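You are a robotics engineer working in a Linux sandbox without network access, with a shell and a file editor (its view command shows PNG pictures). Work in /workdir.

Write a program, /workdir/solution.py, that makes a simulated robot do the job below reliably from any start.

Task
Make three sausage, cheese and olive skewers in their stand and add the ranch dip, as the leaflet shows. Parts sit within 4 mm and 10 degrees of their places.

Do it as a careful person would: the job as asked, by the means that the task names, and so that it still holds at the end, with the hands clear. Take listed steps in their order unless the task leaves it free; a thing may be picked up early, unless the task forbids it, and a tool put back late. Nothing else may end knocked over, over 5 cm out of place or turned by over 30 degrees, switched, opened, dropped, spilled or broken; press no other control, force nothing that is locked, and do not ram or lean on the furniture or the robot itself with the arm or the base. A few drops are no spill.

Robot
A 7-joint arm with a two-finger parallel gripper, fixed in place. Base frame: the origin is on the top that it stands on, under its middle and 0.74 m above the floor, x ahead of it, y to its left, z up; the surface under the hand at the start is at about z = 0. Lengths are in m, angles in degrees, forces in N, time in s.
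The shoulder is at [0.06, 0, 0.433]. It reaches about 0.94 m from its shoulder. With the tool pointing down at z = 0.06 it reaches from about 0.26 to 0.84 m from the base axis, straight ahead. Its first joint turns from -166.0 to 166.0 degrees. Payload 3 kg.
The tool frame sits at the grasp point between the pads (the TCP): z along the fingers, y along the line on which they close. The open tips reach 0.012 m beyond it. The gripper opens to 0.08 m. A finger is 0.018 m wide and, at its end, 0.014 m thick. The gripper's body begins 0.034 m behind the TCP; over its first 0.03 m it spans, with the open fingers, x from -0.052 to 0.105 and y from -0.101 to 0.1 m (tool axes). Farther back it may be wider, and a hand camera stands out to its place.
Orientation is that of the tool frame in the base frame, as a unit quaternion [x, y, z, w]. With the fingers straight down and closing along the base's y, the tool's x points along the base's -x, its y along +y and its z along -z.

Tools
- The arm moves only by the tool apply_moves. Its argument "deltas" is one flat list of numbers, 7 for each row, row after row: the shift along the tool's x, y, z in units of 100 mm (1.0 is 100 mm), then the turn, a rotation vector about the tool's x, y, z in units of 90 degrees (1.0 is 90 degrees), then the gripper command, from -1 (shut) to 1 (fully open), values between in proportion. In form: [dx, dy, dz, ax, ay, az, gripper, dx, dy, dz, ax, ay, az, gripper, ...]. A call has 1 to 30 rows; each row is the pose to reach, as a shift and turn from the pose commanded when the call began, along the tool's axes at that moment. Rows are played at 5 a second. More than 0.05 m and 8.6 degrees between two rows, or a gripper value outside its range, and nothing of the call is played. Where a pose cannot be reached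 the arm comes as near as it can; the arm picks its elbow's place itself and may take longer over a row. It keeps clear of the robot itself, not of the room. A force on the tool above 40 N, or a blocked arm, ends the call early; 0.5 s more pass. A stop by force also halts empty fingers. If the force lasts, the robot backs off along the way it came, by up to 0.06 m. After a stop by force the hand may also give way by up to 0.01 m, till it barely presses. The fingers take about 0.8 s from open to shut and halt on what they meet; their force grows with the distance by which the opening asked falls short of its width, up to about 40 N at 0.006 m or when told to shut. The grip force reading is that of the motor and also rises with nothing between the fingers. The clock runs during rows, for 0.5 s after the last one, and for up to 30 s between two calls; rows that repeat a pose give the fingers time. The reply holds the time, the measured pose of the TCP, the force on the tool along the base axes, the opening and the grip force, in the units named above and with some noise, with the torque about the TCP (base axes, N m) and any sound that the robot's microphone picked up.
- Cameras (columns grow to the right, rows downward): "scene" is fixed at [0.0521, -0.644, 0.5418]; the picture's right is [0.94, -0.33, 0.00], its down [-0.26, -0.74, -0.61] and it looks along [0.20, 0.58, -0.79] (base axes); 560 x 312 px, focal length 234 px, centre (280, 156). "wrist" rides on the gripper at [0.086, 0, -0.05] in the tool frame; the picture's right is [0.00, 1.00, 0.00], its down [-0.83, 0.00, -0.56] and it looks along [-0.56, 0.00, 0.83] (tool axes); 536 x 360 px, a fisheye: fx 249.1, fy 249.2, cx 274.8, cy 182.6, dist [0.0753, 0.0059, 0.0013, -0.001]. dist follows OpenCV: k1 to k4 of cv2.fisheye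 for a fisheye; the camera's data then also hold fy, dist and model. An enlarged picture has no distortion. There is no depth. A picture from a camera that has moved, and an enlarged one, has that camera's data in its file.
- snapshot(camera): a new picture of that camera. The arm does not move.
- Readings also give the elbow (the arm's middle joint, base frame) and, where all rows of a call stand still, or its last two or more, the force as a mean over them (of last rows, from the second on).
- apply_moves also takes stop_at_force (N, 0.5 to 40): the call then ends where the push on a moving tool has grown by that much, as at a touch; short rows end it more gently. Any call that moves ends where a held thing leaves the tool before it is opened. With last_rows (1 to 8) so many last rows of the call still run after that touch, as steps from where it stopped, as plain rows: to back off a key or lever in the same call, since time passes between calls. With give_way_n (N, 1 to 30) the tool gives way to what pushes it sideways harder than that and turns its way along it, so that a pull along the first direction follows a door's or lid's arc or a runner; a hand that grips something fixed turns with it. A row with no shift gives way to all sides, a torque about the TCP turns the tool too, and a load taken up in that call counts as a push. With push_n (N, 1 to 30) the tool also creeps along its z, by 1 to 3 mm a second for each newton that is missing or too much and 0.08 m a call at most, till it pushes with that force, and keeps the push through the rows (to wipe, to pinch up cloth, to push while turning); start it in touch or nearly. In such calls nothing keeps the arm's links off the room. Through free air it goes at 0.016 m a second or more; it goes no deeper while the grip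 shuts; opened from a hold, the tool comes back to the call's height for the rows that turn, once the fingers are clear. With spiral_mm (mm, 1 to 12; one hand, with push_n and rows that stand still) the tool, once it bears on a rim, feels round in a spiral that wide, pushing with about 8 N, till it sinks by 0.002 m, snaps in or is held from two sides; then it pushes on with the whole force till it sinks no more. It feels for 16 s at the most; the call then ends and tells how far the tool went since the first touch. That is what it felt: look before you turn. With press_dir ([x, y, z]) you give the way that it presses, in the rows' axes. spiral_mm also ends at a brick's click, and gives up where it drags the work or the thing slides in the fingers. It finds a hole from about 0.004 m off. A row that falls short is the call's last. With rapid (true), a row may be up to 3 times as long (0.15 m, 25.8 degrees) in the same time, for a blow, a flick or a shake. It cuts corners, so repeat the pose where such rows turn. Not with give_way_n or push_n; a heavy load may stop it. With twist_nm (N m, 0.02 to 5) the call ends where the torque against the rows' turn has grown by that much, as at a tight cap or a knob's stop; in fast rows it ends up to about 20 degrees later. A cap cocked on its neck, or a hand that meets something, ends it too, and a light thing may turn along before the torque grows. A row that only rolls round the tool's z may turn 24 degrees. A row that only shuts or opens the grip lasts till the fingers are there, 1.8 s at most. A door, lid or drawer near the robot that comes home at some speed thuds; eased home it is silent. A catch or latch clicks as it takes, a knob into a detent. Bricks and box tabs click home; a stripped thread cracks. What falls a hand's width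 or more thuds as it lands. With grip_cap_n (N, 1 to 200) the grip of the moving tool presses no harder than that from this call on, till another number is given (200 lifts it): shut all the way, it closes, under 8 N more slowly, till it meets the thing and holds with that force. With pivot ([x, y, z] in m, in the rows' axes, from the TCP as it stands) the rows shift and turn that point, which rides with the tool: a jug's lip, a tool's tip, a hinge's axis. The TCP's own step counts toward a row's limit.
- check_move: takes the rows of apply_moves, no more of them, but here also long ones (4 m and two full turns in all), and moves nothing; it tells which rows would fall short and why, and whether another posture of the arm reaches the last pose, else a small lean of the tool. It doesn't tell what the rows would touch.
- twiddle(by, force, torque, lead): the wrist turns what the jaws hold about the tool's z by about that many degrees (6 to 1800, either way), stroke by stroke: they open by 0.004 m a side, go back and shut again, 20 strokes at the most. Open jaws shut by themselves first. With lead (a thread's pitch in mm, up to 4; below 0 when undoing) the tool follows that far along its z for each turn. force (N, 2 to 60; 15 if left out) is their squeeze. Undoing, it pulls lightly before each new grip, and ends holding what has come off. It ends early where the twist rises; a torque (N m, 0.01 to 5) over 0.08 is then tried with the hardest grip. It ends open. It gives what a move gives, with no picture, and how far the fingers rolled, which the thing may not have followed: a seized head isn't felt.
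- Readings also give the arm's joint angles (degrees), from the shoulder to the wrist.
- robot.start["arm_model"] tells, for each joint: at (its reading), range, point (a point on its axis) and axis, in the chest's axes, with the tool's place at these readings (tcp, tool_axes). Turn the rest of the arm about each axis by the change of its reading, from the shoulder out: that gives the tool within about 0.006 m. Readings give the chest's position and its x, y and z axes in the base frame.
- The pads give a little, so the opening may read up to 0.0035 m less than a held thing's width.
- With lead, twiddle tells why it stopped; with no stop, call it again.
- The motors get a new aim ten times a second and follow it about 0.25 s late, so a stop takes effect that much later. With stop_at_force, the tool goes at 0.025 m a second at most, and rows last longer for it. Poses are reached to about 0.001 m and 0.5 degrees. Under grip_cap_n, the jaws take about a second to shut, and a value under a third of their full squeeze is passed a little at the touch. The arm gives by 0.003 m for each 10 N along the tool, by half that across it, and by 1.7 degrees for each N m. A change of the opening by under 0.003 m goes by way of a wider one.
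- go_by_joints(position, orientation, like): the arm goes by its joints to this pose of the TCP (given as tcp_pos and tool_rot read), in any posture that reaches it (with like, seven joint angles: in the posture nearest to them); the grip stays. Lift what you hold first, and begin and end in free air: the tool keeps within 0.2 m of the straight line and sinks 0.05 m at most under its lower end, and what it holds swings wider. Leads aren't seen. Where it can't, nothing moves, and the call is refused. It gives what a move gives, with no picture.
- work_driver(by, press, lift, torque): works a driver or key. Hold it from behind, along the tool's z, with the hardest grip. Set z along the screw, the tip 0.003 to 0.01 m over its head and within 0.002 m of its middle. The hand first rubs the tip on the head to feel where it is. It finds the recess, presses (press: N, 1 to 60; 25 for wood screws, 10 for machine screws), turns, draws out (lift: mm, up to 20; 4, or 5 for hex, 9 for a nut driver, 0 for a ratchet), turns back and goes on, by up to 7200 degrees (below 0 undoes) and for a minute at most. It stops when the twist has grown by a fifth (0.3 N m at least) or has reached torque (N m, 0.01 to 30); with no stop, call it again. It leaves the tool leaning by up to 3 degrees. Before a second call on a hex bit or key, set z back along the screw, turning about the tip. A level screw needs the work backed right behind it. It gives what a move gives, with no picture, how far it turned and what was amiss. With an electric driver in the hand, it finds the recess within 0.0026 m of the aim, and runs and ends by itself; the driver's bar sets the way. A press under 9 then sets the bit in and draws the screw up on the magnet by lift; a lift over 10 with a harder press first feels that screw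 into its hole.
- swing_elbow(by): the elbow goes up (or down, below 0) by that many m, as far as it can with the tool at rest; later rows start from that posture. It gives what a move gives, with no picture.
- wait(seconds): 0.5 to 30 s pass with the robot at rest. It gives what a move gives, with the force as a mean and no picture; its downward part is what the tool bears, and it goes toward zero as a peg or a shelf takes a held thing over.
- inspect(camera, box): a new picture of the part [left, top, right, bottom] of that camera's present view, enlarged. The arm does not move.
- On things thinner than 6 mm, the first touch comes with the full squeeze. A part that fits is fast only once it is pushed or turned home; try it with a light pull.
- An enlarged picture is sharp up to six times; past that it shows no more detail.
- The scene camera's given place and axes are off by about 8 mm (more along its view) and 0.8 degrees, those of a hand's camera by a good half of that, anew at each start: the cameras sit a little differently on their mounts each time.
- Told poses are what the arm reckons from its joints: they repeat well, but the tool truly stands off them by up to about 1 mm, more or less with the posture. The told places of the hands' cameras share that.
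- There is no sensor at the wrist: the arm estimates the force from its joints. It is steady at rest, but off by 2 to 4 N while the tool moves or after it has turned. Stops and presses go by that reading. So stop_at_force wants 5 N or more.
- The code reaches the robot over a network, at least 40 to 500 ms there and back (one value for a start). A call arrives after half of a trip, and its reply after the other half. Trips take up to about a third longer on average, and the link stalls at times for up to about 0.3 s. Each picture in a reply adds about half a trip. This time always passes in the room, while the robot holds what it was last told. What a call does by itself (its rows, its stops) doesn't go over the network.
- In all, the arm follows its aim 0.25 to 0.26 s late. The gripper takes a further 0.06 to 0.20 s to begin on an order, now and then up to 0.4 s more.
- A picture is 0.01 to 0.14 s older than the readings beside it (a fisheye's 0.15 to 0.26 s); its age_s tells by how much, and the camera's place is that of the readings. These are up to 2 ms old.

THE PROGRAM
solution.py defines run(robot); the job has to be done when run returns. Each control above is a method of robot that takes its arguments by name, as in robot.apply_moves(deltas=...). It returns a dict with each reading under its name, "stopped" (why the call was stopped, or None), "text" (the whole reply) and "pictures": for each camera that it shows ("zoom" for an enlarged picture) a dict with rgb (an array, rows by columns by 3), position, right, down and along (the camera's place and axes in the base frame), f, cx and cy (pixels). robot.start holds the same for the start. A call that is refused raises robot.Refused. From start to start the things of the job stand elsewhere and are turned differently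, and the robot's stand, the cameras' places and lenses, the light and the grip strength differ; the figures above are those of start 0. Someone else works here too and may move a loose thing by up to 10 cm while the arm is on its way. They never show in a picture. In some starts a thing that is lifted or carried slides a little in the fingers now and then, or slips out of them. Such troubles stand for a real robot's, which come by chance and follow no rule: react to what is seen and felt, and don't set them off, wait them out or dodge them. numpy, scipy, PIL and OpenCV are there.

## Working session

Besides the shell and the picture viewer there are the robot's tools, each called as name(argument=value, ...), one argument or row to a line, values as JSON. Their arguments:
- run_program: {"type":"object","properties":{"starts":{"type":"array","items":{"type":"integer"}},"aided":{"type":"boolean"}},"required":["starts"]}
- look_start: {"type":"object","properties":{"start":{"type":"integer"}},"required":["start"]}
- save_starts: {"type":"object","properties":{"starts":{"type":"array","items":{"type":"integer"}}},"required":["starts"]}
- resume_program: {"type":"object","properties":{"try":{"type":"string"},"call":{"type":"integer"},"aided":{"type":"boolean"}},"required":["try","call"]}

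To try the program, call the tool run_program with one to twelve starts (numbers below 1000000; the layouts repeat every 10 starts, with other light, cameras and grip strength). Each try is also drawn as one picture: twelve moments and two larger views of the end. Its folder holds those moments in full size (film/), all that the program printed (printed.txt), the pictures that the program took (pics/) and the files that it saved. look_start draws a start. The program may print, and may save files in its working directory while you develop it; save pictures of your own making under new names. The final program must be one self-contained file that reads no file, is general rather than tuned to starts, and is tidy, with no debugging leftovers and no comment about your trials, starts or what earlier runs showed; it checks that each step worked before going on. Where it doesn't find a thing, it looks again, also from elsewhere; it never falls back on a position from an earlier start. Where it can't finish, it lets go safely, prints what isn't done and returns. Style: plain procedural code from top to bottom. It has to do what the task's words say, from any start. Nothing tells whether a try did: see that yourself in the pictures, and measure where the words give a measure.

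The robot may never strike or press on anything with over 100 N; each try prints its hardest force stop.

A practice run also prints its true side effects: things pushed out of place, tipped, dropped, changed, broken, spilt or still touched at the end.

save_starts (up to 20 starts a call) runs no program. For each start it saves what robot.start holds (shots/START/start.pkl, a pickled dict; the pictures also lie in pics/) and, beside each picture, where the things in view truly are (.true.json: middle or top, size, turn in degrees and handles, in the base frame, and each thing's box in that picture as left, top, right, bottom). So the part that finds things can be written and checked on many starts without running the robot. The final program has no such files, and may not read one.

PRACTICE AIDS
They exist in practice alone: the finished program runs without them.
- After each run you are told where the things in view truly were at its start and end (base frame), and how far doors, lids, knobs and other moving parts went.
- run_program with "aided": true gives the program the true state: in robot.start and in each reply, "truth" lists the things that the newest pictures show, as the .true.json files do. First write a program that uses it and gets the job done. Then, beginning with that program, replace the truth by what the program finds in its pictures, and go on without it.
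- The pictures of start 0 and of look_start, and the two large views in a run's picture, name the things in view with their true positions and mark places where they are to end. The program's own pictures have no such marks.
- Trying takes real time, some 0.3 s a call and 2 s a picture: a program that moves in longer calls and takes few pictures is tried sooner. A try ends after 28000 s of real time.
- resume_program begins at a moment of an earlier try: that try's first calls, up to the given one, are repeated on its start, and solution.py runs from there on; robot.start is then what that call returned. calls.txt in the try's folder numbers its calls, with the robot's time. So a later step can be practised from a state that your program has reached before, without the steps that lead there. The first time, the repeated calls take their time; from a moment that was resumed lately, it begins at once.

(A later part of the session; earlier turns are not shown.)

```bash
cd /workdir; ls; ls runs | tail -20; wc -l src/*.py; cat dev/lg.sh
```

```text
dev
pics
runs
shots
solution.py
src
start0
022_start42
023_start40
023_start41
023_start44
023_start47
024_start43
024_start45
024_start48
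025_start51
025_start52
025_start53
025_start55
026_start53
026_start54
027_start45
027_start48
028_start56
028_start57
029_start56
029_start59
  185 src/a_head.py
   82 src/b_shapes.py
  331 src/c_vision.py
  269 src/d_motion.py
  433 src/e_look.py
  590 src/f_task.py
 1890 total
#!/bin/bash
# lg.sh RUN from to [width] [exclude regex]
awk -v a=$2 -v b=$3 '{n=substr($1,2)+0; if ((n>=a&&n<=b)) print}' /workdir/runs/$1/log.txt | grep -Ev "${5:-^$}" | sed 's/the force on the tool changed by as much as was aske*d*/force/; s/stopped in //; s/measure_/m_/; s/  */ /g; s/^\[\([0-9]*\) [0-9]*s\]/\1/; s/true yaw [-0-9.]* //; s/ yaw -*[0-9]* tilt/ t/' | cut -c1-${4:-150}
```

```bash
cd /workdir; cat src/a_head.py src/b_shapes.py
```

```text
"""Make three sausage, cheese and olive skewers in their stand and add the ranch dip.

The hand camera surveys the table and is calibrated on the stand. Then, in the leaflet's order,
the picks go into the sockets, the sausage, cheese and olives go onto the picks and the pot goes
into the recess. Every thing is measured where it lies, again in the fingers and again in its place.

Lengths are in metres and angles in degrees. A pose is a pair (position, 3 x 3 axes).
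"""
from itertools import islice, product
from types import SimpleNamespace

import cv2
import numpy as np
from scipy import ndimage
from scipy.optimize import least_squares
from scipy.spatial.distance import cdist
from scipy.spatial.transform import Rotation

UP = np.array([0.0, 0.0, 1.0])
SHOULDER = np.array([0.06, 0.0, 0.433])
ROBOT_BASE = [((-0.19, -0.14, 0.078), (0.152, 0.20, 0.10)), ((-0.10, -0.10, 0.0), (0.135, 0.10, 0.45))]
HAND = [((-0.022, -0.102, -0.10), (0.022, 0.102, -0.0344)), ((-0.053, -0.017, -0.085), (-0.02, 0.017, -0.044)),
        ((0.083, -0.014, -0.08), (0.098, 0.014, -0.046)), ((0.072, -0.014, -0.083), (0.108, 0.014, -0.056)),
        ((0.02, -0.014, -0.10), (0.09, 0.014, -0.07)), ((-0.068, -0.092, -0.14), (0.046, 0.046, -0.095)),
        ((-0.05, -0.05, -0.27), (0.05, 0.05, -0.14))]
GENTLE_GRIP, FULL_GRIP = 15, 200
TOUCH_FORCE = 6
WRIST_FLIP = 85
PINCH = np.array([0.0, 0.0, 0.003])
PICK_TILTS = (-48, 42)
PECKS = [(0, 0), (0, 0), (0, 0.001), (0, -0.001), (0.001, 0), (-0.001, 0), (0, 0.002), (0, -0.002)]

SIZE = {"stand": (0.24, 0.08, 0.03), "rest": (0.12, 0.04, 0.025), "pick": (0.0035, 0.0035, 0.105),
        "sausage": (0.03, 0.03, 0.016), "cheese": (0.02, 0.02, 0.02), "olive": (0.021, 0.021, 0.024),
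        "pot": (0.05, 0.05, 0.04)}
FOOD = ("sausage", "cheese", "olive")
ORDER = ("pick",) + FOOD + ("pot",)
SOCKETS = (-0.085, -0.03, 0.025)
SOCKET_DEPTH = 0.022
RECESS, RECESS_RADIUS, RECESS_DEPTH = 0.083, 0.024, 0.022
REST_HOLES = (-0.04, 0.0, 0.04)
REST_DEPTH = 0.02
LEAN_LENGTH = 0.063
PUSHED_ROOM = 0.038
CUBE_YAWS, SQUARE_WITHIN = (0, 22, 45, 67), 6
PICK_ENDS = np.outer((-0.5, 0.5), UP * SIZE["pick"][2])
PLATE_HEIGHT = 0.007
CLUTTER_HEIGHT = 0.055
LEAFLET_LEAN, LEAFLET_HEIGHT, LEAFLET_OVERHANG = np.radians(63), 0.3, 0.03

CELL = 0.0025
MAP_HALF = 0.92

arm = SimpleNamespace()
world = SimpleNamespace()


class Trouble(Exception):
    """A step did not work; the text says why."""


# ---------------------------------------------------------------- geometry

def unit(v):
    return v / (np.linalg.norm(v, axis=-1, keepdims=True) + 1e-12)


def turn(vector):
    return Rotation.from_rotvec(np.asarray(vector, float), degrees=True).as_matrix()


def turn_onto(a, b):
    """The smallest turn that takes direction a to direction b."""
    axis = np.cross(a, b)
    return turn(unit(axis) * np.degrees(np.arctan2(np.linalg.norm(axis), a @ b)))


def angle_between(a, b):
    return np.degrees(np.arccos(np.clip(unit(a) @ unit(b), -1, 1)))


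def wrap(angle, middle=0.0, period=360.0):
    return (angle - middle + period / 2) % period - period / 2 + middle


def heading(v):
    return np.degrees(np.arctan2(v[1], v[0]))


def level(angle):
    return np.array([np.cos(np.radians(angle)), np.sin(np.radians(angle)), 0.0])


def apart(a, b):
    return np.hypot(a[0] - b[0], a[1] - b[1])


def chain(a, b):
    return a[0] + a[1] @ b[0], a[1] @ b[1]


def undo(a):
    return -a[1].T @ a[0], a[1].T


def carry(pose, points):
    return np.asarray(points, float) @ pose[1].T + pose[0]


def shifted(pose, by):
    return pose[0] + by, pose[1]


def upright(position, yaw=0.0):
    return np.array(position, float), turn(UP * yaw)


def backed(pose, by):
    """The pose moved back along its own z."""
    return pose[0] - by * pose[1][:, 2], pose[1]


def upended(pose):
    return pose[0], pose[1] @ turn([0, 180, 0])


def turn_vector(a, b):
    """The turn from pose a to pose b, about a's axes."""
    return Rotation.from_matrix(a[1].T @ b[1]).as_rotvec(degrees=True)


def between(a, b, share):
    return a[0] + share * (b[0] - a[0]), a[1] @ turn(share * turn_vector(a, b))


def tool_axes(yaw, tilt=0.0, roll=0.0):
    """Fingers down and the camera looking along yaw; a positive tilt raises the camera's side."""
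    return Rotation.from_euler("ZXY", [yaw, roll, tilt + 180], degrees=True).as_matrix()


def to_polar(pose):
    """Azimuth, radius and height about the shoulder's axis, then yaw against the azimuth, tilt and roll."""
    yaw, roll, tilt = Rotation.from_matrix(pose[1]).as_euler("ZXY", degrees=True)
    azimuth = heading(pose[0] - SHOULDER)
    return np.array([azimuth, apart(pose[0], SHOULDER), pose[0][2], wrap(yaw - azimuth, 45), wrap(tilt - 180), roll])


def from_polar(polar):
    azimuth, radius, z, yaw, tilt, roll = polar
    return np.r_[SHOULDER[:2], z] + radius * level(azimuth), tool_axes(azimuth + yaw, tilt, roll)


def box_corners(low, high):
    return np.array([[x, y, z] for x in (low[0], high[0]) for y in (low[1], high[1]) for z in (low[2], high[2])])


def box_skin(low, high, spacing):
    """Points on the faces of a box."""
    lines = [np.linspace(a, b, int(np.ceil((b - a) / spacing)) + 1) for a, b in zip(low, high)]
    points = np.stack(np.meshgrid(*lines), -1).reshape(-1, 3)
    return points[(np.isclose(points, low) | np.isclose(points, high)).any(1)]


def box_distances(points, boxes):
    """For each box, the distance to the nearest of the points; below zero where one is inside."""
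    low, high = np.array(boxes, np.float32).transpose(1, 2, 0)[..., None]
    points = np.ascontiguousarray(points.T, np.float32)[:, None]
    out = np.maximum(low - points, points - high)
    deepest, outside = out.max(0).min(1, initial=1.0), np.sqrt((np.maximum(out, 0) ** 2).sum(0).min(1, initial=1.0))
    return np.where(deepest < 0, deepest, outside)


def finger_boxes(gap):
    boxes = []
    for inner, outer, top, bottom, half in ((0, 0.014, -0.006, 0.0115, 0.009), (0.007, 0.019, -0.014, -0.006, 0.01),
                                            (0.010, 0.0245, -0.034, -0.014, 0.0105)):
        boxes.append(((-half, gap / 2 + inner, top), (half, gap / 2 + outer, bottom)))
        boxes.append(((-half, -gap / 2 - outer, top), (half, -gap / 2 - inner, bottom)))
    return boxes


def finger_tips(opening):
    return np.vstack([box_corners(*box) for box in finger_boxes(opening)[:2]])


# ---------------------------------------------------------------- shapes
# A shape is a table of edge samples: point, tangent, the two faces' normals, sharpness and weight.
# A negative weight marks where no edge should be.

def samples(points, tangents, face_a, face_b, sharp):
    columns = [np.broadcast_to(np.asarray(v, float), points.shape) for v in (points, tangents, face_a, face_b)]
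    return np.column_stack(columns + [np.full(len(points), float(sharp)), np.ones(len(points))])


def circle(count):
    a = np.arange(count) * 2 * np.pi / count
    return np.c_[np.cos(a), np.sin(a), 0 * a], np.c_[-np.sin(a), np.cos(a), 0 * a]


def rim(centre, radius, normal=UP, count=24):
    out, along = circle(count)
    return samples(np.asarray(centre) + radius * out, along, normal, normal, True)


def revolved(profile, spacing, count=48):
    """A convex body of revolution from its (radius, z) corners, listed upward."""
    out, along = circle(count)
    profile = np.array(profile, float)
    slopes = unit(np.diff(profile, axis=0))
    normals = [np.array([0.0, -1.0])] + [np.array([dz, -dr]) for dr, dz in slopes] + [np.array([0.0, 1.0])]
    parts = []
    for k, (radius, z) in enumerate(profile):
        below, above = normals[k], normals[k + 1]
        parts.append(samples(radius * out + z * UP, along, below[0] * out + below[1] * UP,
                             above[0] * out + above[1] * UP, below @ above < 0.75))
    for k, (dr, dz) in enumerate(slopes):
        steps = int(np.ceil(np.linalg.norm(profile[k + 1] - profile[k]) / spacing))
        sides = [dz * (out + side * np.pi / count * along) - dr * UP for side in (-1, 1)]
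        for share in (np.arange(steps) + 0.5) / steps:
            radius, z = profile[k] + share * (profile[k + 1] - profile[k])
            parts.append(samples(radius * out + z * UP, dr * out + dz * UP, sides[0], sides[1], False))
    return np.vstack(parts)


def block(size, spacing, rounding=0.0):
    inner, eye, parts = np.array(size) / 2 - rounding, np.eye(3), []
    for k in range(3):
        steps = int(np.ceil(size[k] / spacing))
        line = np.outer((np.arange(steps) + 0.5) / steps - 0.5, eye[k] * 2 * inner[k])
        for a, b in [(i * eye[k - 1], j * eye[k - 2]) for i in (-1, 1) for j in (-1, 1)]:
            for arc in ((0, 15, 30), (30, 45, 60), (60, 75, 90)) if rounding else ((0, 45, 90),):
                face_a, out, face_b = (level(angle) @ [a, b, UP] for angle in arc)
                parts.append(samples(line + (a + b) * inner + rounding * out, eye[k], face_a, face_b, arc[1] == 45))
    return np.vstack(parts)


def hole_rims(kind, radius):
    return [rim(side * UP * SIZE[kind][2] / 2, radius, side * UP) for side in (-1, 1)]


def make_shapes():
    sockets = [rim((x, 0, 0.015), radius, count=20) for x in SOCKETS for radius in (0.005, 0.0021)]
    olive = [(0.0068, -0.012), (0.0094, -0.007), (0.0104, 0.0), (0.0094, 0.007), (0.0068, 0.012)]
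    pot, out = [(0.0214, -0.0183), (0.0246, 0.0192), (0.0243, 0.0199), (0.0236, 0.0202)], circle(48)[0]
    pick = revolved([(0.00105, -0.0525), (0.00175, -0.051), (0.00175, 0.0445), (0.0005, 0.0525)], 0.001, 32)
    beyond = np.vstack([revolved([(radius, low), (radius, high)], 0.001, 32) for radius, low, high in
                        ((0.00175, 0.049, 0.061), (0.00175, -0.061, -0.053), (0.001, -0.059, -0.053))])
    beyond = beyond[beyond[:, 12] == 0] * np.r_[np.ones(13), -0.7]
    return {
        "stand": np.vstack([block(SIZE["stand"], 0.005), rim((RECESS, 0, 0.015), RECESS_RADIUS, count=40)] + sockets),
        "socket": np.vstack([rim((0, 0, 0), 0.005, count=40), rim((0, 0, 0), 0.0021, count=40)]),
        "recess": rim((0, 0, 0), RECESS_RADIUS, count=80),
        "rest": block(SIZE["rest"], 0.004),
        "pick": pick,
        "tip": pick[pick[:, 2] > 0.008],
        "ends": np.vstack([pick[abs(pick[:, 2]) > 0.04], beyond]),
        "hole": rim((0, 0, 0), 0.00245, count=40),
        "sausage": np.vstack([revolved([(0.015, -0.008), (0.015, 0.008)], 0.002)] + hole_rims("sausage", 0.0035)),
        "cheese": np.vstack([block(SIZE["cheese"], 0.002, 0.0006)] + hole_rims("cheese", 0.00245)),
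        "olive": np.vstack([revolved(olive, 0.0015)] + hole_rims("olive", 0.0035)),
        "pot": np.vstack([revolved(pot, 0.002), rim(UP * 0.019, 0.0227, 0.3 * UP + out, 48), rim(UP * 0.0133, 0.0221, 0.3 * UP - out, 48)]),
    }


SHAPES = make_shapes()
```

```bash
cd /workdir; cat src/c_vision.py
```

```text
# ---------------------------------------------------------------- pictures
# A view is a picture of the hand camera with the tool's pose and opening at that moment.

def camera_pose(view):
    return chain(view["tool"], arm.mount)


def project(view, points, camera=None):
    """Pixels of points given in the base frame, or in the frame in which the camera's pose is given."""
    position, axes = camera_pose(view) if camera is None else camera
    x, y, z = np.moveaxis((np.asarray(points, float) - position) @ axes, -1, 0)
    if "dist" in view:
        off = np.hypot(x, y) + 1e-9
        angle = np.minimum(np.arctan2(off, z), 1.6)
        scale = angle * np.polyval(list(view["dist"][::-1]) + [1.0], angle ** 2) / off
    else:
        scale = 1 / np.maximum(z, 1e-3)
    return np.stack([view["cx"] + view["f"] * x * scale, view["cy"] + view.get("fy", view["f"]) * y * scale], -1)


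def lookup(image, pixels):
    pixels = pixels.astype(np.float32)
    return cv2.remap(image, pixels[..., 0], pixels[..., 1], cv2.INTER_LINEAR, borderValue=0)


def blank_out(image, pixels):
    cv2.fillConvexPoly(image, cv2.convexHull(np.clip(pixels, -3000, 3000).astype(np.int32)), 0)


def free_pixels(view):
    """1 where the picture shows the room, 0 where it shows the hand or nothing."""
    if "free" not in view:
        free = np.ones(view["rgb"].shape[:2], np.float32)
        for low, high in finger_boxes(view["gap"]) + [((0, -0.1, -0.06), HAND[0][1])]:
            blank_out(free, project(view, box_corners(np.array(low) - arm.slack, np.array(high) + arm.slack), arm.mount))
        if "dist" in view:
            rows, columns = np.indices(free.shape)
            free[(rows > 0.92 * len(free)) | (np.hypot(columns - view["cx"], rows - view["cy"]) > 1.08 * view["f"])] = 0
        view["free"] = free
    return view["free"]


def log_colours(view):
    """Per pixel: log red/green, log green/blue and log green."""
    smooth = cv2.GaussianBlur(view["rgb"].astype(np.float32), (0, 0), 0.7 if "dist" in view else 1.5)
    r, g, b = cv2.split(np.log(smooth + 4))
    return np.dstack([r - g, g - b, g])


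def table_colour(views):
    pixels = np.vstack([log_colours(view)[free_pixels(view) > 0] for view in views])
    a, b, light = pixels.T
    wood = pixels[(a > 0.05) & (a < 0.45) & (b > 0.18) & (b < 0.7) & (light > np.median(light) - 0.35)]
    return np.median(wood, axis=0)


def colour_mask(view, kind):
    """1 where a pixel has the colour of that kind of thing, judged against the table's colour."""
    if "tones" not in view:
        view["tones"] = (log_colours(view) - world.table_colour).astype(np.float32)
    a, b, light = cv2.split(view["tones"])
    rules = {
        "table": lambda: (abs(a) < 0.075) & (b > -0.11) & (b < 0.16) & (light > -0.55),
        "paper": lambda: (a + b < -0.22) & (light > -0.6),
        "stand": lambda: (light < -0.28) & (a + b > -0.33) & (a - b > 0.02),
        "rest": lambda: (a + b < -0.3) & (light < 0.05),
        "sausage": lambda: (a - b > 0.24) & (a > 0.1) & ((light > -0.5) | (a > 0.27)),
        "cheese": lambda: (b > 0.26) & (a > 0.03) & (b > a + 0.12),
        "olive": lambda: (a < -0.07) & (b > 0.05),
        "pot": lambda: (a + b < -0.85) & (b < -0.5),
        "rim": lambda: (a + b < -0.42) & (light < 0.15),
        "dip": lambda: (a + b < -0.2) & (light > 0.05),
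    }
    return rules[kind]().astype(np.float32)


def contrasts(view):
    """Per pixel: brightness, red against green and yellow against blue, with about the same grain in light and shade."""
    r, g, b = cv2.split(np.sqrt(view["rgb"].astype(np.float32) + 4))
    return cv2.GaussianBlur(np.dstack([(r + g + b) / 3, r - g, (r + g) / 2 - b]), (0, 0), 0.7 if "dist" in view else 1.3)


def line_map(view):
    """How much each pixel stands out from both sides of a thin line through it (0 to 1)."""
    image = contrasts(view) * np.float32([1, 1, 1.5])
    grid, best = np.dstack(np.indices(image.shape[:2])[::-1]), 0
    for angle in range(0, 180, 15):
        along, across = level(angle)[:2], 3.5 * level(angle + 90)[:2]
        left, right = image - lookup(image, grid - across), image - lookup(image, grid + across)
        ridge = np.sqrt(np.maximum((left * right).sum(2), 0)) - 0.35 * np.linalg.norm(left - right, axis=2)
        best = np.maximum(best, np.median([lookup(ridge, grid + step * along) for step in range(-8, 9, 2)], axis=0))
    return np.tanh(best) * free_pixels(view)


def edge_maps(view, blur):
    """For 12 directions, how near each pixel is to an edge of that direction (0 to 1)."""
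    if "edges" not in view:
        image = contrasts(view)
        gx, gy = cv2.Sobel(image, -1, 1, 0, scale=0.125), cv2.Sobel(image, -1, 0, 1, scale=0.125)
        xx, xy, yy = (gx * gx).sum(2), (gx * gy).sum(2), (gy * gy).sum(2)
        angle = 0.5 * np.arctan2(2 * xy, xx - yy)
        strength = np.sqrt(0.5 * (xx + yy + np.hypot(xx - yy, 2 * xy)))
        normal = np.dstack([np.cos(angle), np.sin(angle)])
        grid = np.dstack(np.indices(strength.shape)[::-1])
        before, after = lookup(strength, grid - normal), lookup(strength, grid + normal)
        crest = (strength > before) & (strength >= after)
        crest[[0, 1, -2, -1]] = crest[:, [0, 1, -2, -1]] = False
        offset = (after - before)[crest] / (2 * (2 * strength - before - after)[crest] + 1e-9)
        x, y = (grid[crest] + offset[:, None] * normal[crest]).T
        weight = strength[crest] ** 3 / (strength[crest] ** 3 + max(0.05, 2.8 * np.median(strength)) ** 3)
        maps = np.zeros((12,) + strength.shape, np.float32)
        for k in range(12):
            share = weight * np.clip(1.9 - abs(wrap(np.degrees(angle[crest]) - 15 * k, period=180)) / 15, 0, 1)
            on = share > 0.02
            for dx in (0, 1):
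                for dy in (0, 1):
                    col, row = x[on].astype(int) + dx, y[on].astype(int) + dy
                    np.add.at(maps[k], (row, col), share[on] * (1 - abs(col - x[on])) * (1 - abs(row - y[on])))
        view["edges"] = {0: maps}
    if blur not in view["edges"]:
        spread = [cv2.GaussianBlur(m, (0, 0), blur) for m in view["edges"][0]]
        view["edges"][blur] = np.tanh(np.vstack(spread) * blur * 3.0) * np.tile(free_pixels(view), (12, 1))
    return view["edges"][blur]


def outline(shape, pose, view, camera):
    """The shape's edge samples that show in the view: their points, direction numbers and weights."""
    sight = carry(undo(pose), camera[0]) - shape[:, :3]
    front_a, front_b = (sight * shape[:, 6:9]).sum(1) > 0, (sight * shape[:, 9:12]).sum(1) > 0
    shown = shape[(front_a != front_b) | (front_a & (shape[:, 12] > 0))]
    pixels = project(view, carry(pose, shown[:, :3]), camera)
    step = project(view, carry(pose, shown[:, :3] + 1e-4 * shown[:, 3:6]), camera) - pixels
    direction = np.round(np.degrees(np.arctan2(step[:, 0], -step[:, 1])) / 15).astype(int) % 12
    seen = lookup(free_pixels(view), pixels[None])[0] > 0.5 if len(shown) else np.zeros(0, bool)
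    return shown[seen, :3], direction[seen], shown[seen, 13]


def fit(shape, pose, views, shift, tilt=(0, 0, 0), pivot=(0, 0, 0), in_hand=False, rounds=12, frame=np.eye(3)):
    """Move a shape until its outline lies on the views' edges; gives its pose and the share that does (0 to 1).

    shift and tilt are the doubts about the pose: along the axes of frame, and about the shape's own
    axes through pivot. With in_hand the pose is in the tool's frame.
    """
    doubt = np.r_[np.broadcast_to(shift, 3), tilt].astype(float)
    free, pivot = doubt > 0, np.asarray(pivot, float)
    cameras = [arm.mount if in_hand else camera_pose(view) for view in views]

    def poses_of(changes):
        full = np.zeros((len(changes), 6))
        full[:, free] = changes * doubt[free]
        axes = pose[1] @ turn(full[:, 3:])
        return pose[0] + full[:, :3] @ frame.T + pose[1] @ pivot - axes @ pivot, axes

    def support(changes, blur=None):
        positions, axes = poses_of(changes)
        total, count = np.zeros(len(changes)), 0.0
        for view, camera in zip(views, cameras):
            points, direction, weight = outline(shape, (positions[0], axes[0]), view, camera)
            if len(points) < 4:
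                continue
            pixels = project(view, points @ axes.transpose(0, 2, 1) + positions[:, None], camera)
            scatter = np.sqrt(np.median(((pixels - pixels[0]) ** 2).sum(2)))
            maps = edge_maps(view, blur or 2 ** int(np.clip(np.round(np.log2(scatter / 2.5 + 0.01)), 0, 3)))
            rows = len(maps) // 12
            pixels[..., 1] = np.clip(pixels[..., 1], 0, rows - 1) + direction * rows
            total += lookup(maps, pixels) @ weight
            count += weight[weight > 0].sum()
        return total / max(count, 0.25 * len(shape) ** 0.8)

    best, spread = np.zeros(free.sum()), np.eye(free.sum())
    for _ in range(rounds if free.any() else 0):
        changes = np.vstack([best, best + world.random.standard_normal((80 + 60 * len(best), len(best))) @ np.linalg.cholesky(spread).T])
        merit = support(changes) - 0.004 * (changes ** 2).sum(1)
        top = changes[np.argsort(-merit)[:len(changes) // 12]]
        best = top[:len(top) // 2].mean(0)
        spread = 0.8 * (top - best).T @ (top - best) / len(top) + 0.2 * spread
    positions, axes = poses_of(best[None])
    return (positions[0], axes[0]), support(best[None], 1)[0]


def best_of(fits):
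    return max(fits, key=lambda found: found[1])


# ---------------------------------------------------------------- finding things

def ground_grid(centre, half, z):
    line = np.arange(-half, half + CELL / 2, CELL)
    x, y = np.meshgrid(centre[0] + line, centre[1] + line, indexing="ij")
    return np.dstack([x, y, np.full_like(x, z)])


def from_above(view, grid, *kinds):
    """Where the view sees the grid's points, and its colour masks there."""
    pixels = project(view, grid)
    sight = grid - camera_pose(view)[0]
    seen = (lookup(free_pixels(view), pixels) > 0.9) & (np.hypot(sight[..., 0], sight[..., 1]) < -2.2 * sight[..., 2])
    return [seen] + [lookup(colour_mask(view, kind), pixels) * seen for kind in kinds]


def stencil(inside, outer, yaw=None):
    """A kernel that averages between two outlines: circles of these radii, or rectangles of these half sizes."""
    x, y, _ = np.moveaxis(ground_grid((0, 0), np.ceil(np.linalg.norm(outer) / CELL) * CELL, 0), -1, 0)
    if yaw is None:
        mask = (np.hypot(x, y) >= inside) & (np.hypot(x, y) < outer)
    else:
        c, s, _ = level(yaw)
        u, v = abs(c * x + s * y), abs(c * y - s * x)
        mask = (u < outer[0]) & (v < outer[1]) & ((u >= inside[0]) | (v >= inside[1]))
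    return (mask / mask.sum()).astype(np.float32)


def peaks(score, grid, floor, spacing):
    top = (score == ndimage.maximum_filter(score, int(spacing / CELL) | 1)) & (score > floor)
    found = []
    for i, j in sorted(zip(*np.nonzero(top)), key=lambda cell: -score[cell]):
        if all(apart(grid[i, j], grid[cell]) > spacing / 2 for cell in found):
            found.append((i, j))
    return found


def on_table(points):
    """Whether these places are neither under the robot, nor out of its reach, nor behind something tall."""
    radius = np.hypot(points[..., 0], points[..., 1])
    return (radius > 0.17) & (radius < 0.87) & (wall_distance(points) > 0)


def spot_round(kind, views, centre, half):
    """Likely places of a piece of food or the pot, best first, as (position, score)."""
    radius, height = SIZE[kind][0] / 2, SIZE[kind][2]
    grid = ground_grid(centre, half, 0.038 if kind == "pot" else 0.015)
    scores = [np.zeros(grid.shape[:2], np.float32)]
    for view in views:
        _, mask = from_above(view, grid, kind)
        score = cv2.filter2D(mask, -1, stencil(0, radius)) - 1.5 * cv2.filter2D(mask, -1, stencil(radius + 0.006, radius + 0.012))
        if kind == "pot":
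            _, dark, dip = from_above(view, grid, "rim", "dip")
            ring = cv2.filter2D(cv2.dilate(dark, np.ones((2, 2))), -1, stencil(0.021, 0.027))
            filled = np.minimum(1.4 * ring, cv2.filter2D(dip, -1, stencil(0, 0.019))) - 0.5 * cv2.filter2D(dip, -1, stencil(0.025, 0.029))
            score = np.maximum(score, filled)
        scores.append(score)
    score = np.sort(scores, axis=0)[-min(len(views), 2):].mean(0)
    return [(np.r_[grid[cell][:2], height / 2 + PLATE_HEIGHT * (wall_distance(grid[cell], "flat") < radius)], score[cell])
            for cell in peaks(score, grid, 0.25, 3.2 * radius) if on_table(grid[cell])]


def spot_block(kind, views, centre, half):
    """The pose of the stand or the pick rest and how well its edges fit, or None."""
    grid = ground_grid(centre, half, SIZE[kind][2])
    layers = [from_above(view, grid, kind) for view in views]
    mask = (sum(layer[1] for layer in layers) / np.maximum(sum(layer[0] * 1.0 for layer in layers), 1)).astype(np.float32)
    half_size, yaws = np.array(SIZE[kind][:2]) / 2, np.arange(0, 180, 5)
    scores = np.array([cv2.filter2D(mask, -1, stencil((0, 0), half_size, yaw))
                       - cv2.filter2D(mask, -1, stencil(half_size + 0.005, half_size + 0.025, yaw)) for yaw in yaws])
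    tried = []
    for cell in [c for c in peaks(scores.max(0), grid, 0.3, 0.08) if wall_distance(grid[c]) > 0][:4]:
        position, yaw = np.r_[grid[cell][:2], SIZE[kind][2] / 2], yaws[scores[:, cell[0], cell[1]].argmax()]
        for view in sorted(views, key=lambda v: apart(camera_pose(v)[0], position))[:2]:
            for flip in (0, 180) if kind == "stand" else (0,):
                pose, merit = fit(SHAPES[kind], upright(position, yaw + flip), [view], (0.006, 0.006, arm.slack), (0, 0, 3), rounds=9)
                tried.append((merit + 0.5 * scores[:, cell[0], cell[1]].max(), merit, (np.r_[pose[0][:2], position[2]], pose[1])))
    return max(tried, key=lambda t: t[0])[:0:-1] if tried else None


def behind_blocks(view, points):
    """Which of the points the stand or the rest hides from the view."""
    hidden = False
    for block in (world.stand, world.rest):
        eye, half = carry(undo(block.pose), camera_pose(view)[0]), np.array(SIZE[block.kind]) / 2 - 0.001
        sight = carry(undo(block.pose), points) - eye + 1e-9
        a, b = (-half - eye) / sight, (half - eye) / sight
        hidden |= np.minimum(a, b).max(-1) < np.minimum(np.maximum(a, b).min(-1), 1)
    return hidden


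def spot_fallen(views, centre, half):
    """Likely poses of a fallen pick, best first: straight rows of points that most views show on thin lines."""
    lines = [line_map(view) for view in views]

    def score(points):
        hidden = np.array([behind_blocks(view, points) for view in views])
        values = np.where(hidden, 1, [lookup(line, project(view, points)) for view, line in zip(views, lines)])
        return np.sort(np.where(hidden, values.min(0), values), axis=0)[-3:-1].mean(0) * ((~hidden).sum(0) > 1)

    grid = np.vstack([ground_grid(centre, half, z) for z in np.arange(0.002, 0.07, 0.003)])
    room = on_table(grid) & (wall_distance(grid, "low") > 0)
    a, b = world.random.choice(grid.reshape(-1, 3)[np.argsort(-(score(grid) * room).ravel())[:2500]], (2, 30000))
    middles, axes = (a + b) / 2, unit(b - a)
    rows = middles[:, None] + axes[:, None] * np.linspace(-0.5, 0.5, 22)[:, None] * SIZE["pick"][2]
    merit = np.average(np.sort(np.sqrt(score(rows))), 1, np.linspace(1, 4, 22)) * (1 - 0.5 * axes[:, 2] ** 2)
    merit *= (np.linalg.norm(b - a, axis=1) > 0.03) & (rows[..., 2].min(1) > -0.01) & (rows[..., 2].min(1) < SIZE["stand"][2] + 0.005)
    found = []
    while merit.max() > 0.62 and len(found) < 5:
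        best = merit.argmax()
        showing = [view for view in views if not behind_blocks(view, middles[best])]
        found.append(fit(SHAPES["pick"], (middles[best], turn_onto(UP, axes[best])), showing, 0.002, (2, 2, 0)))
        merit *= np.linalg.norm(np.cross(middles - middles[best], axes[best]), axis=1) > 0.015
    return [pose for pose, support in sorted(found, key=lambda one: -one[1]) if support > 0.33][:3]


def map_room(views):
    """Distance maps to what is on the table besides the job's things: tall (leaflets, walls), low and flat (plates)."""
    grid = ground_grid((0, 0), MAP_HALF, 0)
    seen, table, paper = np.sum([from_above(view, grid, "table", "paper") for view in views], axis=0)
    covered = (seen > 0) & (table < np.maximum(0.5, 0.3 * seen))
    white = (paper > 0.5 * seen) & (seen > 0)

    def grown(mask, by):
        return ndimage.distance_transform_edt(~mask) * CELL <= by if mask.any() else mask

    def wider_than(mask, width):
        return grown(~grown(~mask, width / 2), 0.7 * width) & mask

    beyond = (seen == 0) & (np.hypot(grid[..., 0], grid[..., 1]) > 0.6)
    sheet = ~grown(~grown(white, 0.04), 0.04)
    open_table = grown(~grown(covered | (seen == 0), 0.004), 0.004)
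    blots, _ = ndimage.label(open_table)
    open_table &= np.bincount(blots.ravel())[blots] * CELL ** 2 > 0.004
    tall = wider_than((sheet & ~open_table) | beyond, 0.13) & ~beyond
    low = wider_than(covered & ~white & ~tall, 0.125)
    flat = wider_than(~grown(~grown(white & covered, 0.012), 0.012) & ~tall, 0.055)
    world.maps = {name: ((ndimage.distance_transform_edt(~mask) - ndimage.distance_transform_edt(mask)) * CELL
                         if mask.any() else np.ones(mask.shape)) for name, mask in (("tall", tall), ("low", low), ("flat", flat))}


def wall_distance(points, name="tall"):
    """Level distance to the nearest thing of that map; below zero inside it."""
    cells = np.clip(np.round((np.asarray(points)[..., :2] + MAP_HALF) / CELL).astype(int), 0, len(world.maps[name]) - 1)
    return world.maps[name][cells[..., 0], cells[..., 1]]
```

```bash
cd /workdir; cat src/d_motion.py
```

```text
# ---------------------------------------------------------------- room to move
# A thing has a kind, a pose and a base: the stand or the rest that it sits in, or None.

def make_skins():
    skins = {kind: SHAPES[kind][::3, :3] for kind in FOOD + ("pot",)}
    skins.update({kind: box_skin(-np.array(SIZE[kind]) / 2, np.array(SIZE[kind]) / 2, 0.008) for kind in ("stand", "rest")})
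    skins["pick"] = np.vstack([circle(4)[0] * (0.003 + 0.025 * z) + z * UP for z in np.linspace(-0.0525, 0.0525, 22)])
    return skins


SKINS = make_skins()
HAND_SKIN = np.vstack([box_skin(low, high, 0.02) for low, high in HAND])


def corners(kind, pose, margin=0.0):
    half = np.array(SIZE[kind]) / 2 + margin
    return carry(pose, box_corners(-half, half))


def obstacles(*without):
    return np.vstack([np.zeros((0, 3))] + [carry(thing.pose, SKINS[thing.kind]) for thing in world.things
                                          if all(thing is not other for other in (arm.load, *without))])


def wrist_centre(pose):
    flange = backed(pose, 0.21)[0]
    inward = SHOULDER - flange
    return flange + 0.088 * unit(inward - (inward @ pose[1][:, 2]) * pose[1][:, 2])


def reach_margin(pose):
    """How far the wrist is from being too near to the shoulder or too far from it."""
    stretch = np.linalg.norm(wrist_centre(pose) - SHOULDER)
    return min(stretch - 0.21, 0.70 - stretch)


def gaps(pose, opening, points, loaded=False):
    """Distances from each part of the hand, and from its load if asked, to the points and to the room."""
    points = points[np.linalg.norm(points - backed(pose, 0.08)[0], axis=1) < 0.22]
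    found = list(box_distances(carry(undo(pose), points), HAND + finger_boxes(opening)))
    body, tips = carry(pose, HAND_SKIN), carry(pose, finger_tips(opening))
    if loaded:
        load, half = chain(pose, arm.held), np.array(SIZE[arm.load.kind]) / 2
        found += list(box_distances(carry(undo(load), points), [(-half, half)]))
        tips = np.vstack([tips, corners(arm.load.kind, load)])
        found.append(tips[:, 2].min() - PLATE_HEIGHT)
    found += list(box_distances(np.vstack([body, tips]), ROBOT_BASE))
    body = np.vstack([body, wrist_centre(pose) + box_corners([-0.05] * 3, [0.05] * 3)])
    every = np.vstack([body, tips])
    wall, z = wall_distance(every), every[:, 2]
    return np.array(found + [
        body[:, 2].min() - PLATE_HEIGHT,
        np.maximum(wall_distance(tips, "flat"), 4 * (tips[:, 2] - PLATE_HEIGHT)).min(),
        np.maximum(wall_distance(every, "low"), z - CLUTTER_HEIGHT).min(),
        (wall * np.sin(LEAFLET_LEAN) + z * np.cos(LEAFLET_LEAN)).min() - 0.004,
        np.maximum(wall + LEAFLET_OVERHANG, z - LEAFLET_HEIGHT).min()])


def strain(poses, opening, points):
    """How awkward these poses of one orientation are; infinite where the hand does not fit or reach."""
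    _, _, _, yaw, tilt, roll = to_polar(poses[0])
    margin, least = min(reach_margin(pose) for pose in poses), 1.0
    if abs(yaw - 45) > 152 or margin < 0:
        return np.inf
    for pose in poses:
        least = np.minimum(least, gaps(pose, opening, points))
        if least.min() < 0.002:
            return np.inf
    return 3 * np.exp(-least / 0.005).sum() + 2 * np.exp(-margin / 0.012) + 0.5 * ((yaw - 30) / 150) ** 4 + (np.hypot(tilt, roll) / 40) ** 2


# ---------------------------------------------------------------- the arm's posture

def read_model(start):
    model, chest = start["arm_model"], (np.array(start["chest position"]), np.transpose(start["chest axes"]))
    arm.pivots, arm.axes, arm.at = carry(chest, model["point"]), unit(model["axis"] @ chest[1].T), np.array(model["at"])
    position, axes = chain(chest, (np.array(model["tcp"]), np.transpose(model["tool_axes"])))
    arm.tool_at = position, Rotation.from_matrix(axes).as_matrix()
    arm.limits = np.transpose(model["range"]) + [[3], [-2]]
    arm.limits[:, 4] = -WRIST_FLIP, WRIST_FLIP


def forward(joints):
    """The tool's pose at these joint angles, and how it moves with each of them."""
    pose, pivots, axes = (np.zeros(3), np.eye(3)), [], []
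    for pivot, axis, spin in zip(arm.pivots, arm.axes, turn(arm.axes * (joints - arm.at)[:, None])):
        pivots.append(carry(pose, pivot))
        axes.append(pose[1] @ axis)
        pose = chain(pose, (pivot - spin @ pivot, spin))
    pose = chain(pose, arm.tool_at)
    return pose, np.hstack([np.cross(axes, pose[0] - pivots), axes]).T


def follow(joints, path):
    """The joint angles after the path, the joints moving the least; None if one nears its end or the wrist flips."""
    low, high = np.minimum(arm.limits[0], joints - 0.5), np.maximum(arm.limits[1], joints + 0.5)
    pose, rates = forward(joints)
    for goal in path:
        for _ in range(40):
            miss = np.r_[goal[0] - pose[0], np.radians(pose[1] @ turn_vector(pose, goal))]
            size = np.linalg.norm(miss)
            if size < 0.002:
                break
            joints = joints + np.degrees(rates.T @ np.linalg.solve(rates @ rates.T + 1e-4 * np.eye(6), miss / max(1, size / 0.07)))
            pose, rates = forward(joints)
        if size >= 0.002 or (joints < low).any() or (joints > high).any():
            return None
    return joints


def natural(*path):
    """The joint angles after the path when the arm comes to it from a posture with the elbow up, or None."""
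    azimuth, _, _, yaw, _, _ = to_polar(path[0])
    return follow(np.array([azimuth, 15, 0, 130, 0, 45, -yaw]), path)


# ---------------------------------------------------------------- moving

def note(reply):
    arm.pose = np.array(reply["tcp_pos"], float), Rotation.from_quat(reply["tool_rot"]).as_matrix()
    arm.gap, arm.joints = reply["finger_gap"], np.array(reply["joint angles"], float)
    return reply["stopped"]


def check_load(stopped):
    if arm.load and (arm.gap < 0.4 * SIZE[arm.load.kind][0] or "left the tool" in (stopped or "")):
        thing, arm.load = arm.load, None
        thing.pose, thing.failures = upright(np.r_[chain(arm.pose, arm.held)[0][:2], 0.01]), -1
        raise Trouble(f"the {thing.kind} left the fingers")


def rows_for(poses):
    rows, last = [], np.zeros(3)
    for pose in poses:
        vector = turn_vector(arm.aim, pose)
        last = min(vector, vector - 360 * unit(vector), key=lambda v: np.linalg.norm(v - last))
        rows += [*(10 * (pose[0] - arm.aim[0]) @ arm.aim[1]), *(last / 90), arm.opening / 0.04 - 1]
    return [float(value) for value in rows]


def play(poses, **options):
    """One call through these poses; gives why it was stopped, or None."""
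    stopped = note(arm.robot.apply_moves(deltas=rows_for(poses), grip_cap_n=arm.squeeze, **options))
    astray = np.linalg.norm(arm.pose[0] - poses[-1][0]) > 0.003 or np.linalg.norm(turn_vector(arm.pose, poses[-1])) > 1.5
    arm.aim = arm.pose if stopped or astray else between(poses[-1], arm.pose, 0.3)
    check_load(stopped)
    return stopped


def glide(path, step=0.04, **options):
    """Follow the poses with a soft start and stop, by about step in a row."""
    path = [arm.aim] + path
    lengths = [max(np.linalg.norm(b[0] - a[0]) / step, np.linalg.norm(turn_vector(a, b)) / 7, 1e-6) for a, b in zip(path, path[1:])]
    marks = np.r_[0, np.cumsum(lengths)]
    calls = int(np.ceil(marks[-1] / 25))
    for call in range(calls):
        count = int(np.ceil(marks[-1] / calls)) + 2
        speeds = np.minimum(np.minimum(np.arange(count) + 1, count - np.arange(count)) / 3, 1)
        places = np.interp((call + np.cumsum(speeds) / speeds.sum()) * marks[-1] / calls, marks, np.arange(len(path)))
        poses = [between(path[k], path[k + 1], place - k) for place in places for k in [min(int(place), len(path) - 2)]]
        stopped = play(poses + poses[-1:], **options)
        if stopped:
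            return stopped
    return None


def go(*path, step=0.02, **options):
    stopped = glide(list(path), step, **options)
    if stopped or np.linalg.norm(arm.pose[0] - path[-1][0]) > 0.008:
        raise Trouble(f"the hand did not get where it should ({stopped or 'out of reach'})")


def settle(pose, point):
    """Go to the pose, then take out the sideways miss that the arm's friction leaves at this point of the tool."""
    go(pose, step=0.01)
    for _ in range(3):
        miss = carry(pose, point) - carry(arm.pose, point)
        if np.hypot(*miss[:2]) < 0.0005:
            break
        play([shifted(arm.aim, 0.7 * miss)] * 2)


def feel(pose, step=0.002):
    """Creep to the pose; tells whether something is in the way, which it is where the hand is stopped twice at one place."""
    last = None
    for _ in range(5):
        if not glide([pose], step, stop_at_force=TOUCH_FORCE):
            return False
        if last is not None and np.linalg.norm(arm.pose[0] - last) < 0.001:
            break
        last, step = arm.pose[0], min(step, 0.0015)
    return True


def grip(opening):
    arm.opening = min(opening, 0.08)
    for _ in range(3):
        if not play([arm.aim] * 3):
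            return


def reachable(path):
    every = int(np.ceil(len(path) / 29))
    return "fall short" not in arm.robot.check_move(deltas=rows_for(path[-2::-every][::-1] + path[-1:]))["text"]


def is_clear(path):
    """Whether the hand and its load keep their distance along the path, or as much of it as they have at its ends."""
    points, opening, loaded = obstacles(), max(arm.gap, arm.opening), arm.load is not None
    first, last = (gaps(pose, opening, points, loaded) for pose in (arm.aim, path[-1]))
    needed = np.minimum(np.minimum(first, last) - 0.003, 0.018)
    return all((gaps(pose, opening, points, loaded) >= needed).all() for pose in path[1::2] + path[::2])


def holds_pot():
    return arm.load is not None and arm.load.kind == "pot"


def routes(goal):
    """Ways up, round the robot and down to the goal, the lowest first."""
    start, end = to_polar(arm.aim), to_polar(goal)
    for rise in (0, 0.02, 0.04, 0.07, 0.1, 0.14, 0.19, 0.25):
        for pull, slant in ((0, 1), (0.4, 1), (0.4, 0), (0.8, 1), (0.8, 0)):
            stops = [start, start.copy(), end.copy(), end]
            for stop in stops[1:3]:
                stop[1] += pull * (0.4 - stop[1])
                stop[2] = max(start[2], end[2]) + rise
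                stop[4:] *= 1 if holds_pot() else slant
            path = []
            for a, b in zip(stops, stops[1:]):
                count = int(np.ceil(np.abs((b - a) / (3, 0.02, 0.02, 8, 6, 6)).max()))
                path += [from_polar(a + (b - a) * (k + 1) / count) for k in range(count)]
            yield path + [goal]


def travel(goal, then=()):
    """Go to the goal if there is a way to it and the arm can go on through the further poses."""
    if natural(goal, *then) is None:
        return False
    ways = (path for path in routes(goal) if is_clear(path) and follow(arm.joints, path + list(then)) is not None)
    for path in islice(ways, 4):
        if reachable(path + list(then)):
            stopped = glide(path, 0.025 if arm.load else 0.04)
            if stopped and "blocked" not in stopped:
                raise Trouble(f"the hand was stopped on its way ({stopped})")
            return not stopped and np.linalg.norm(arm.pose[0] - goal[0]) < 0.008
    return False


def straighten(beyond):
    """Where a joint has drifted more than this from the natural posture, go back to that, as near to here as is clear."""
    for rise in (0, 0.03, 0.06, 0.1, 0.15, 0.2):
        polar = to_polar(arm.aim)
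        goal = from_polar(polar + (0, min(8 * rise, 1) * (0.4 - polar[1]), rise, 0, 0, 0))
        joints = natural(goal)
        if joints is None:
            continue
        if rise == 0 and abs(joints - arm.joints).max() < beyond:
            return
        path = [forward(arm.joints + share * (joints - arm.joints))[0] for share in np.linspace(0, 1, 25)]
        if is_clear(path) and not (holds_pot() and max(angle_between(pose[1] @ arm.held[1][:, 2], UP) for pose in path) > 8):
            orientation = Rotation.from_matrix(goal[1]).as_quat()
            try:
                stopped = note(arm.robot.go_by_joints(position=goal[0].tolist(), orientation=orientation.tolist(), like=joints.tolist()))
            except arm.robot.Refused:
                continue
            arm.aim = arm.pose
            check_load(stopped)
            return
```

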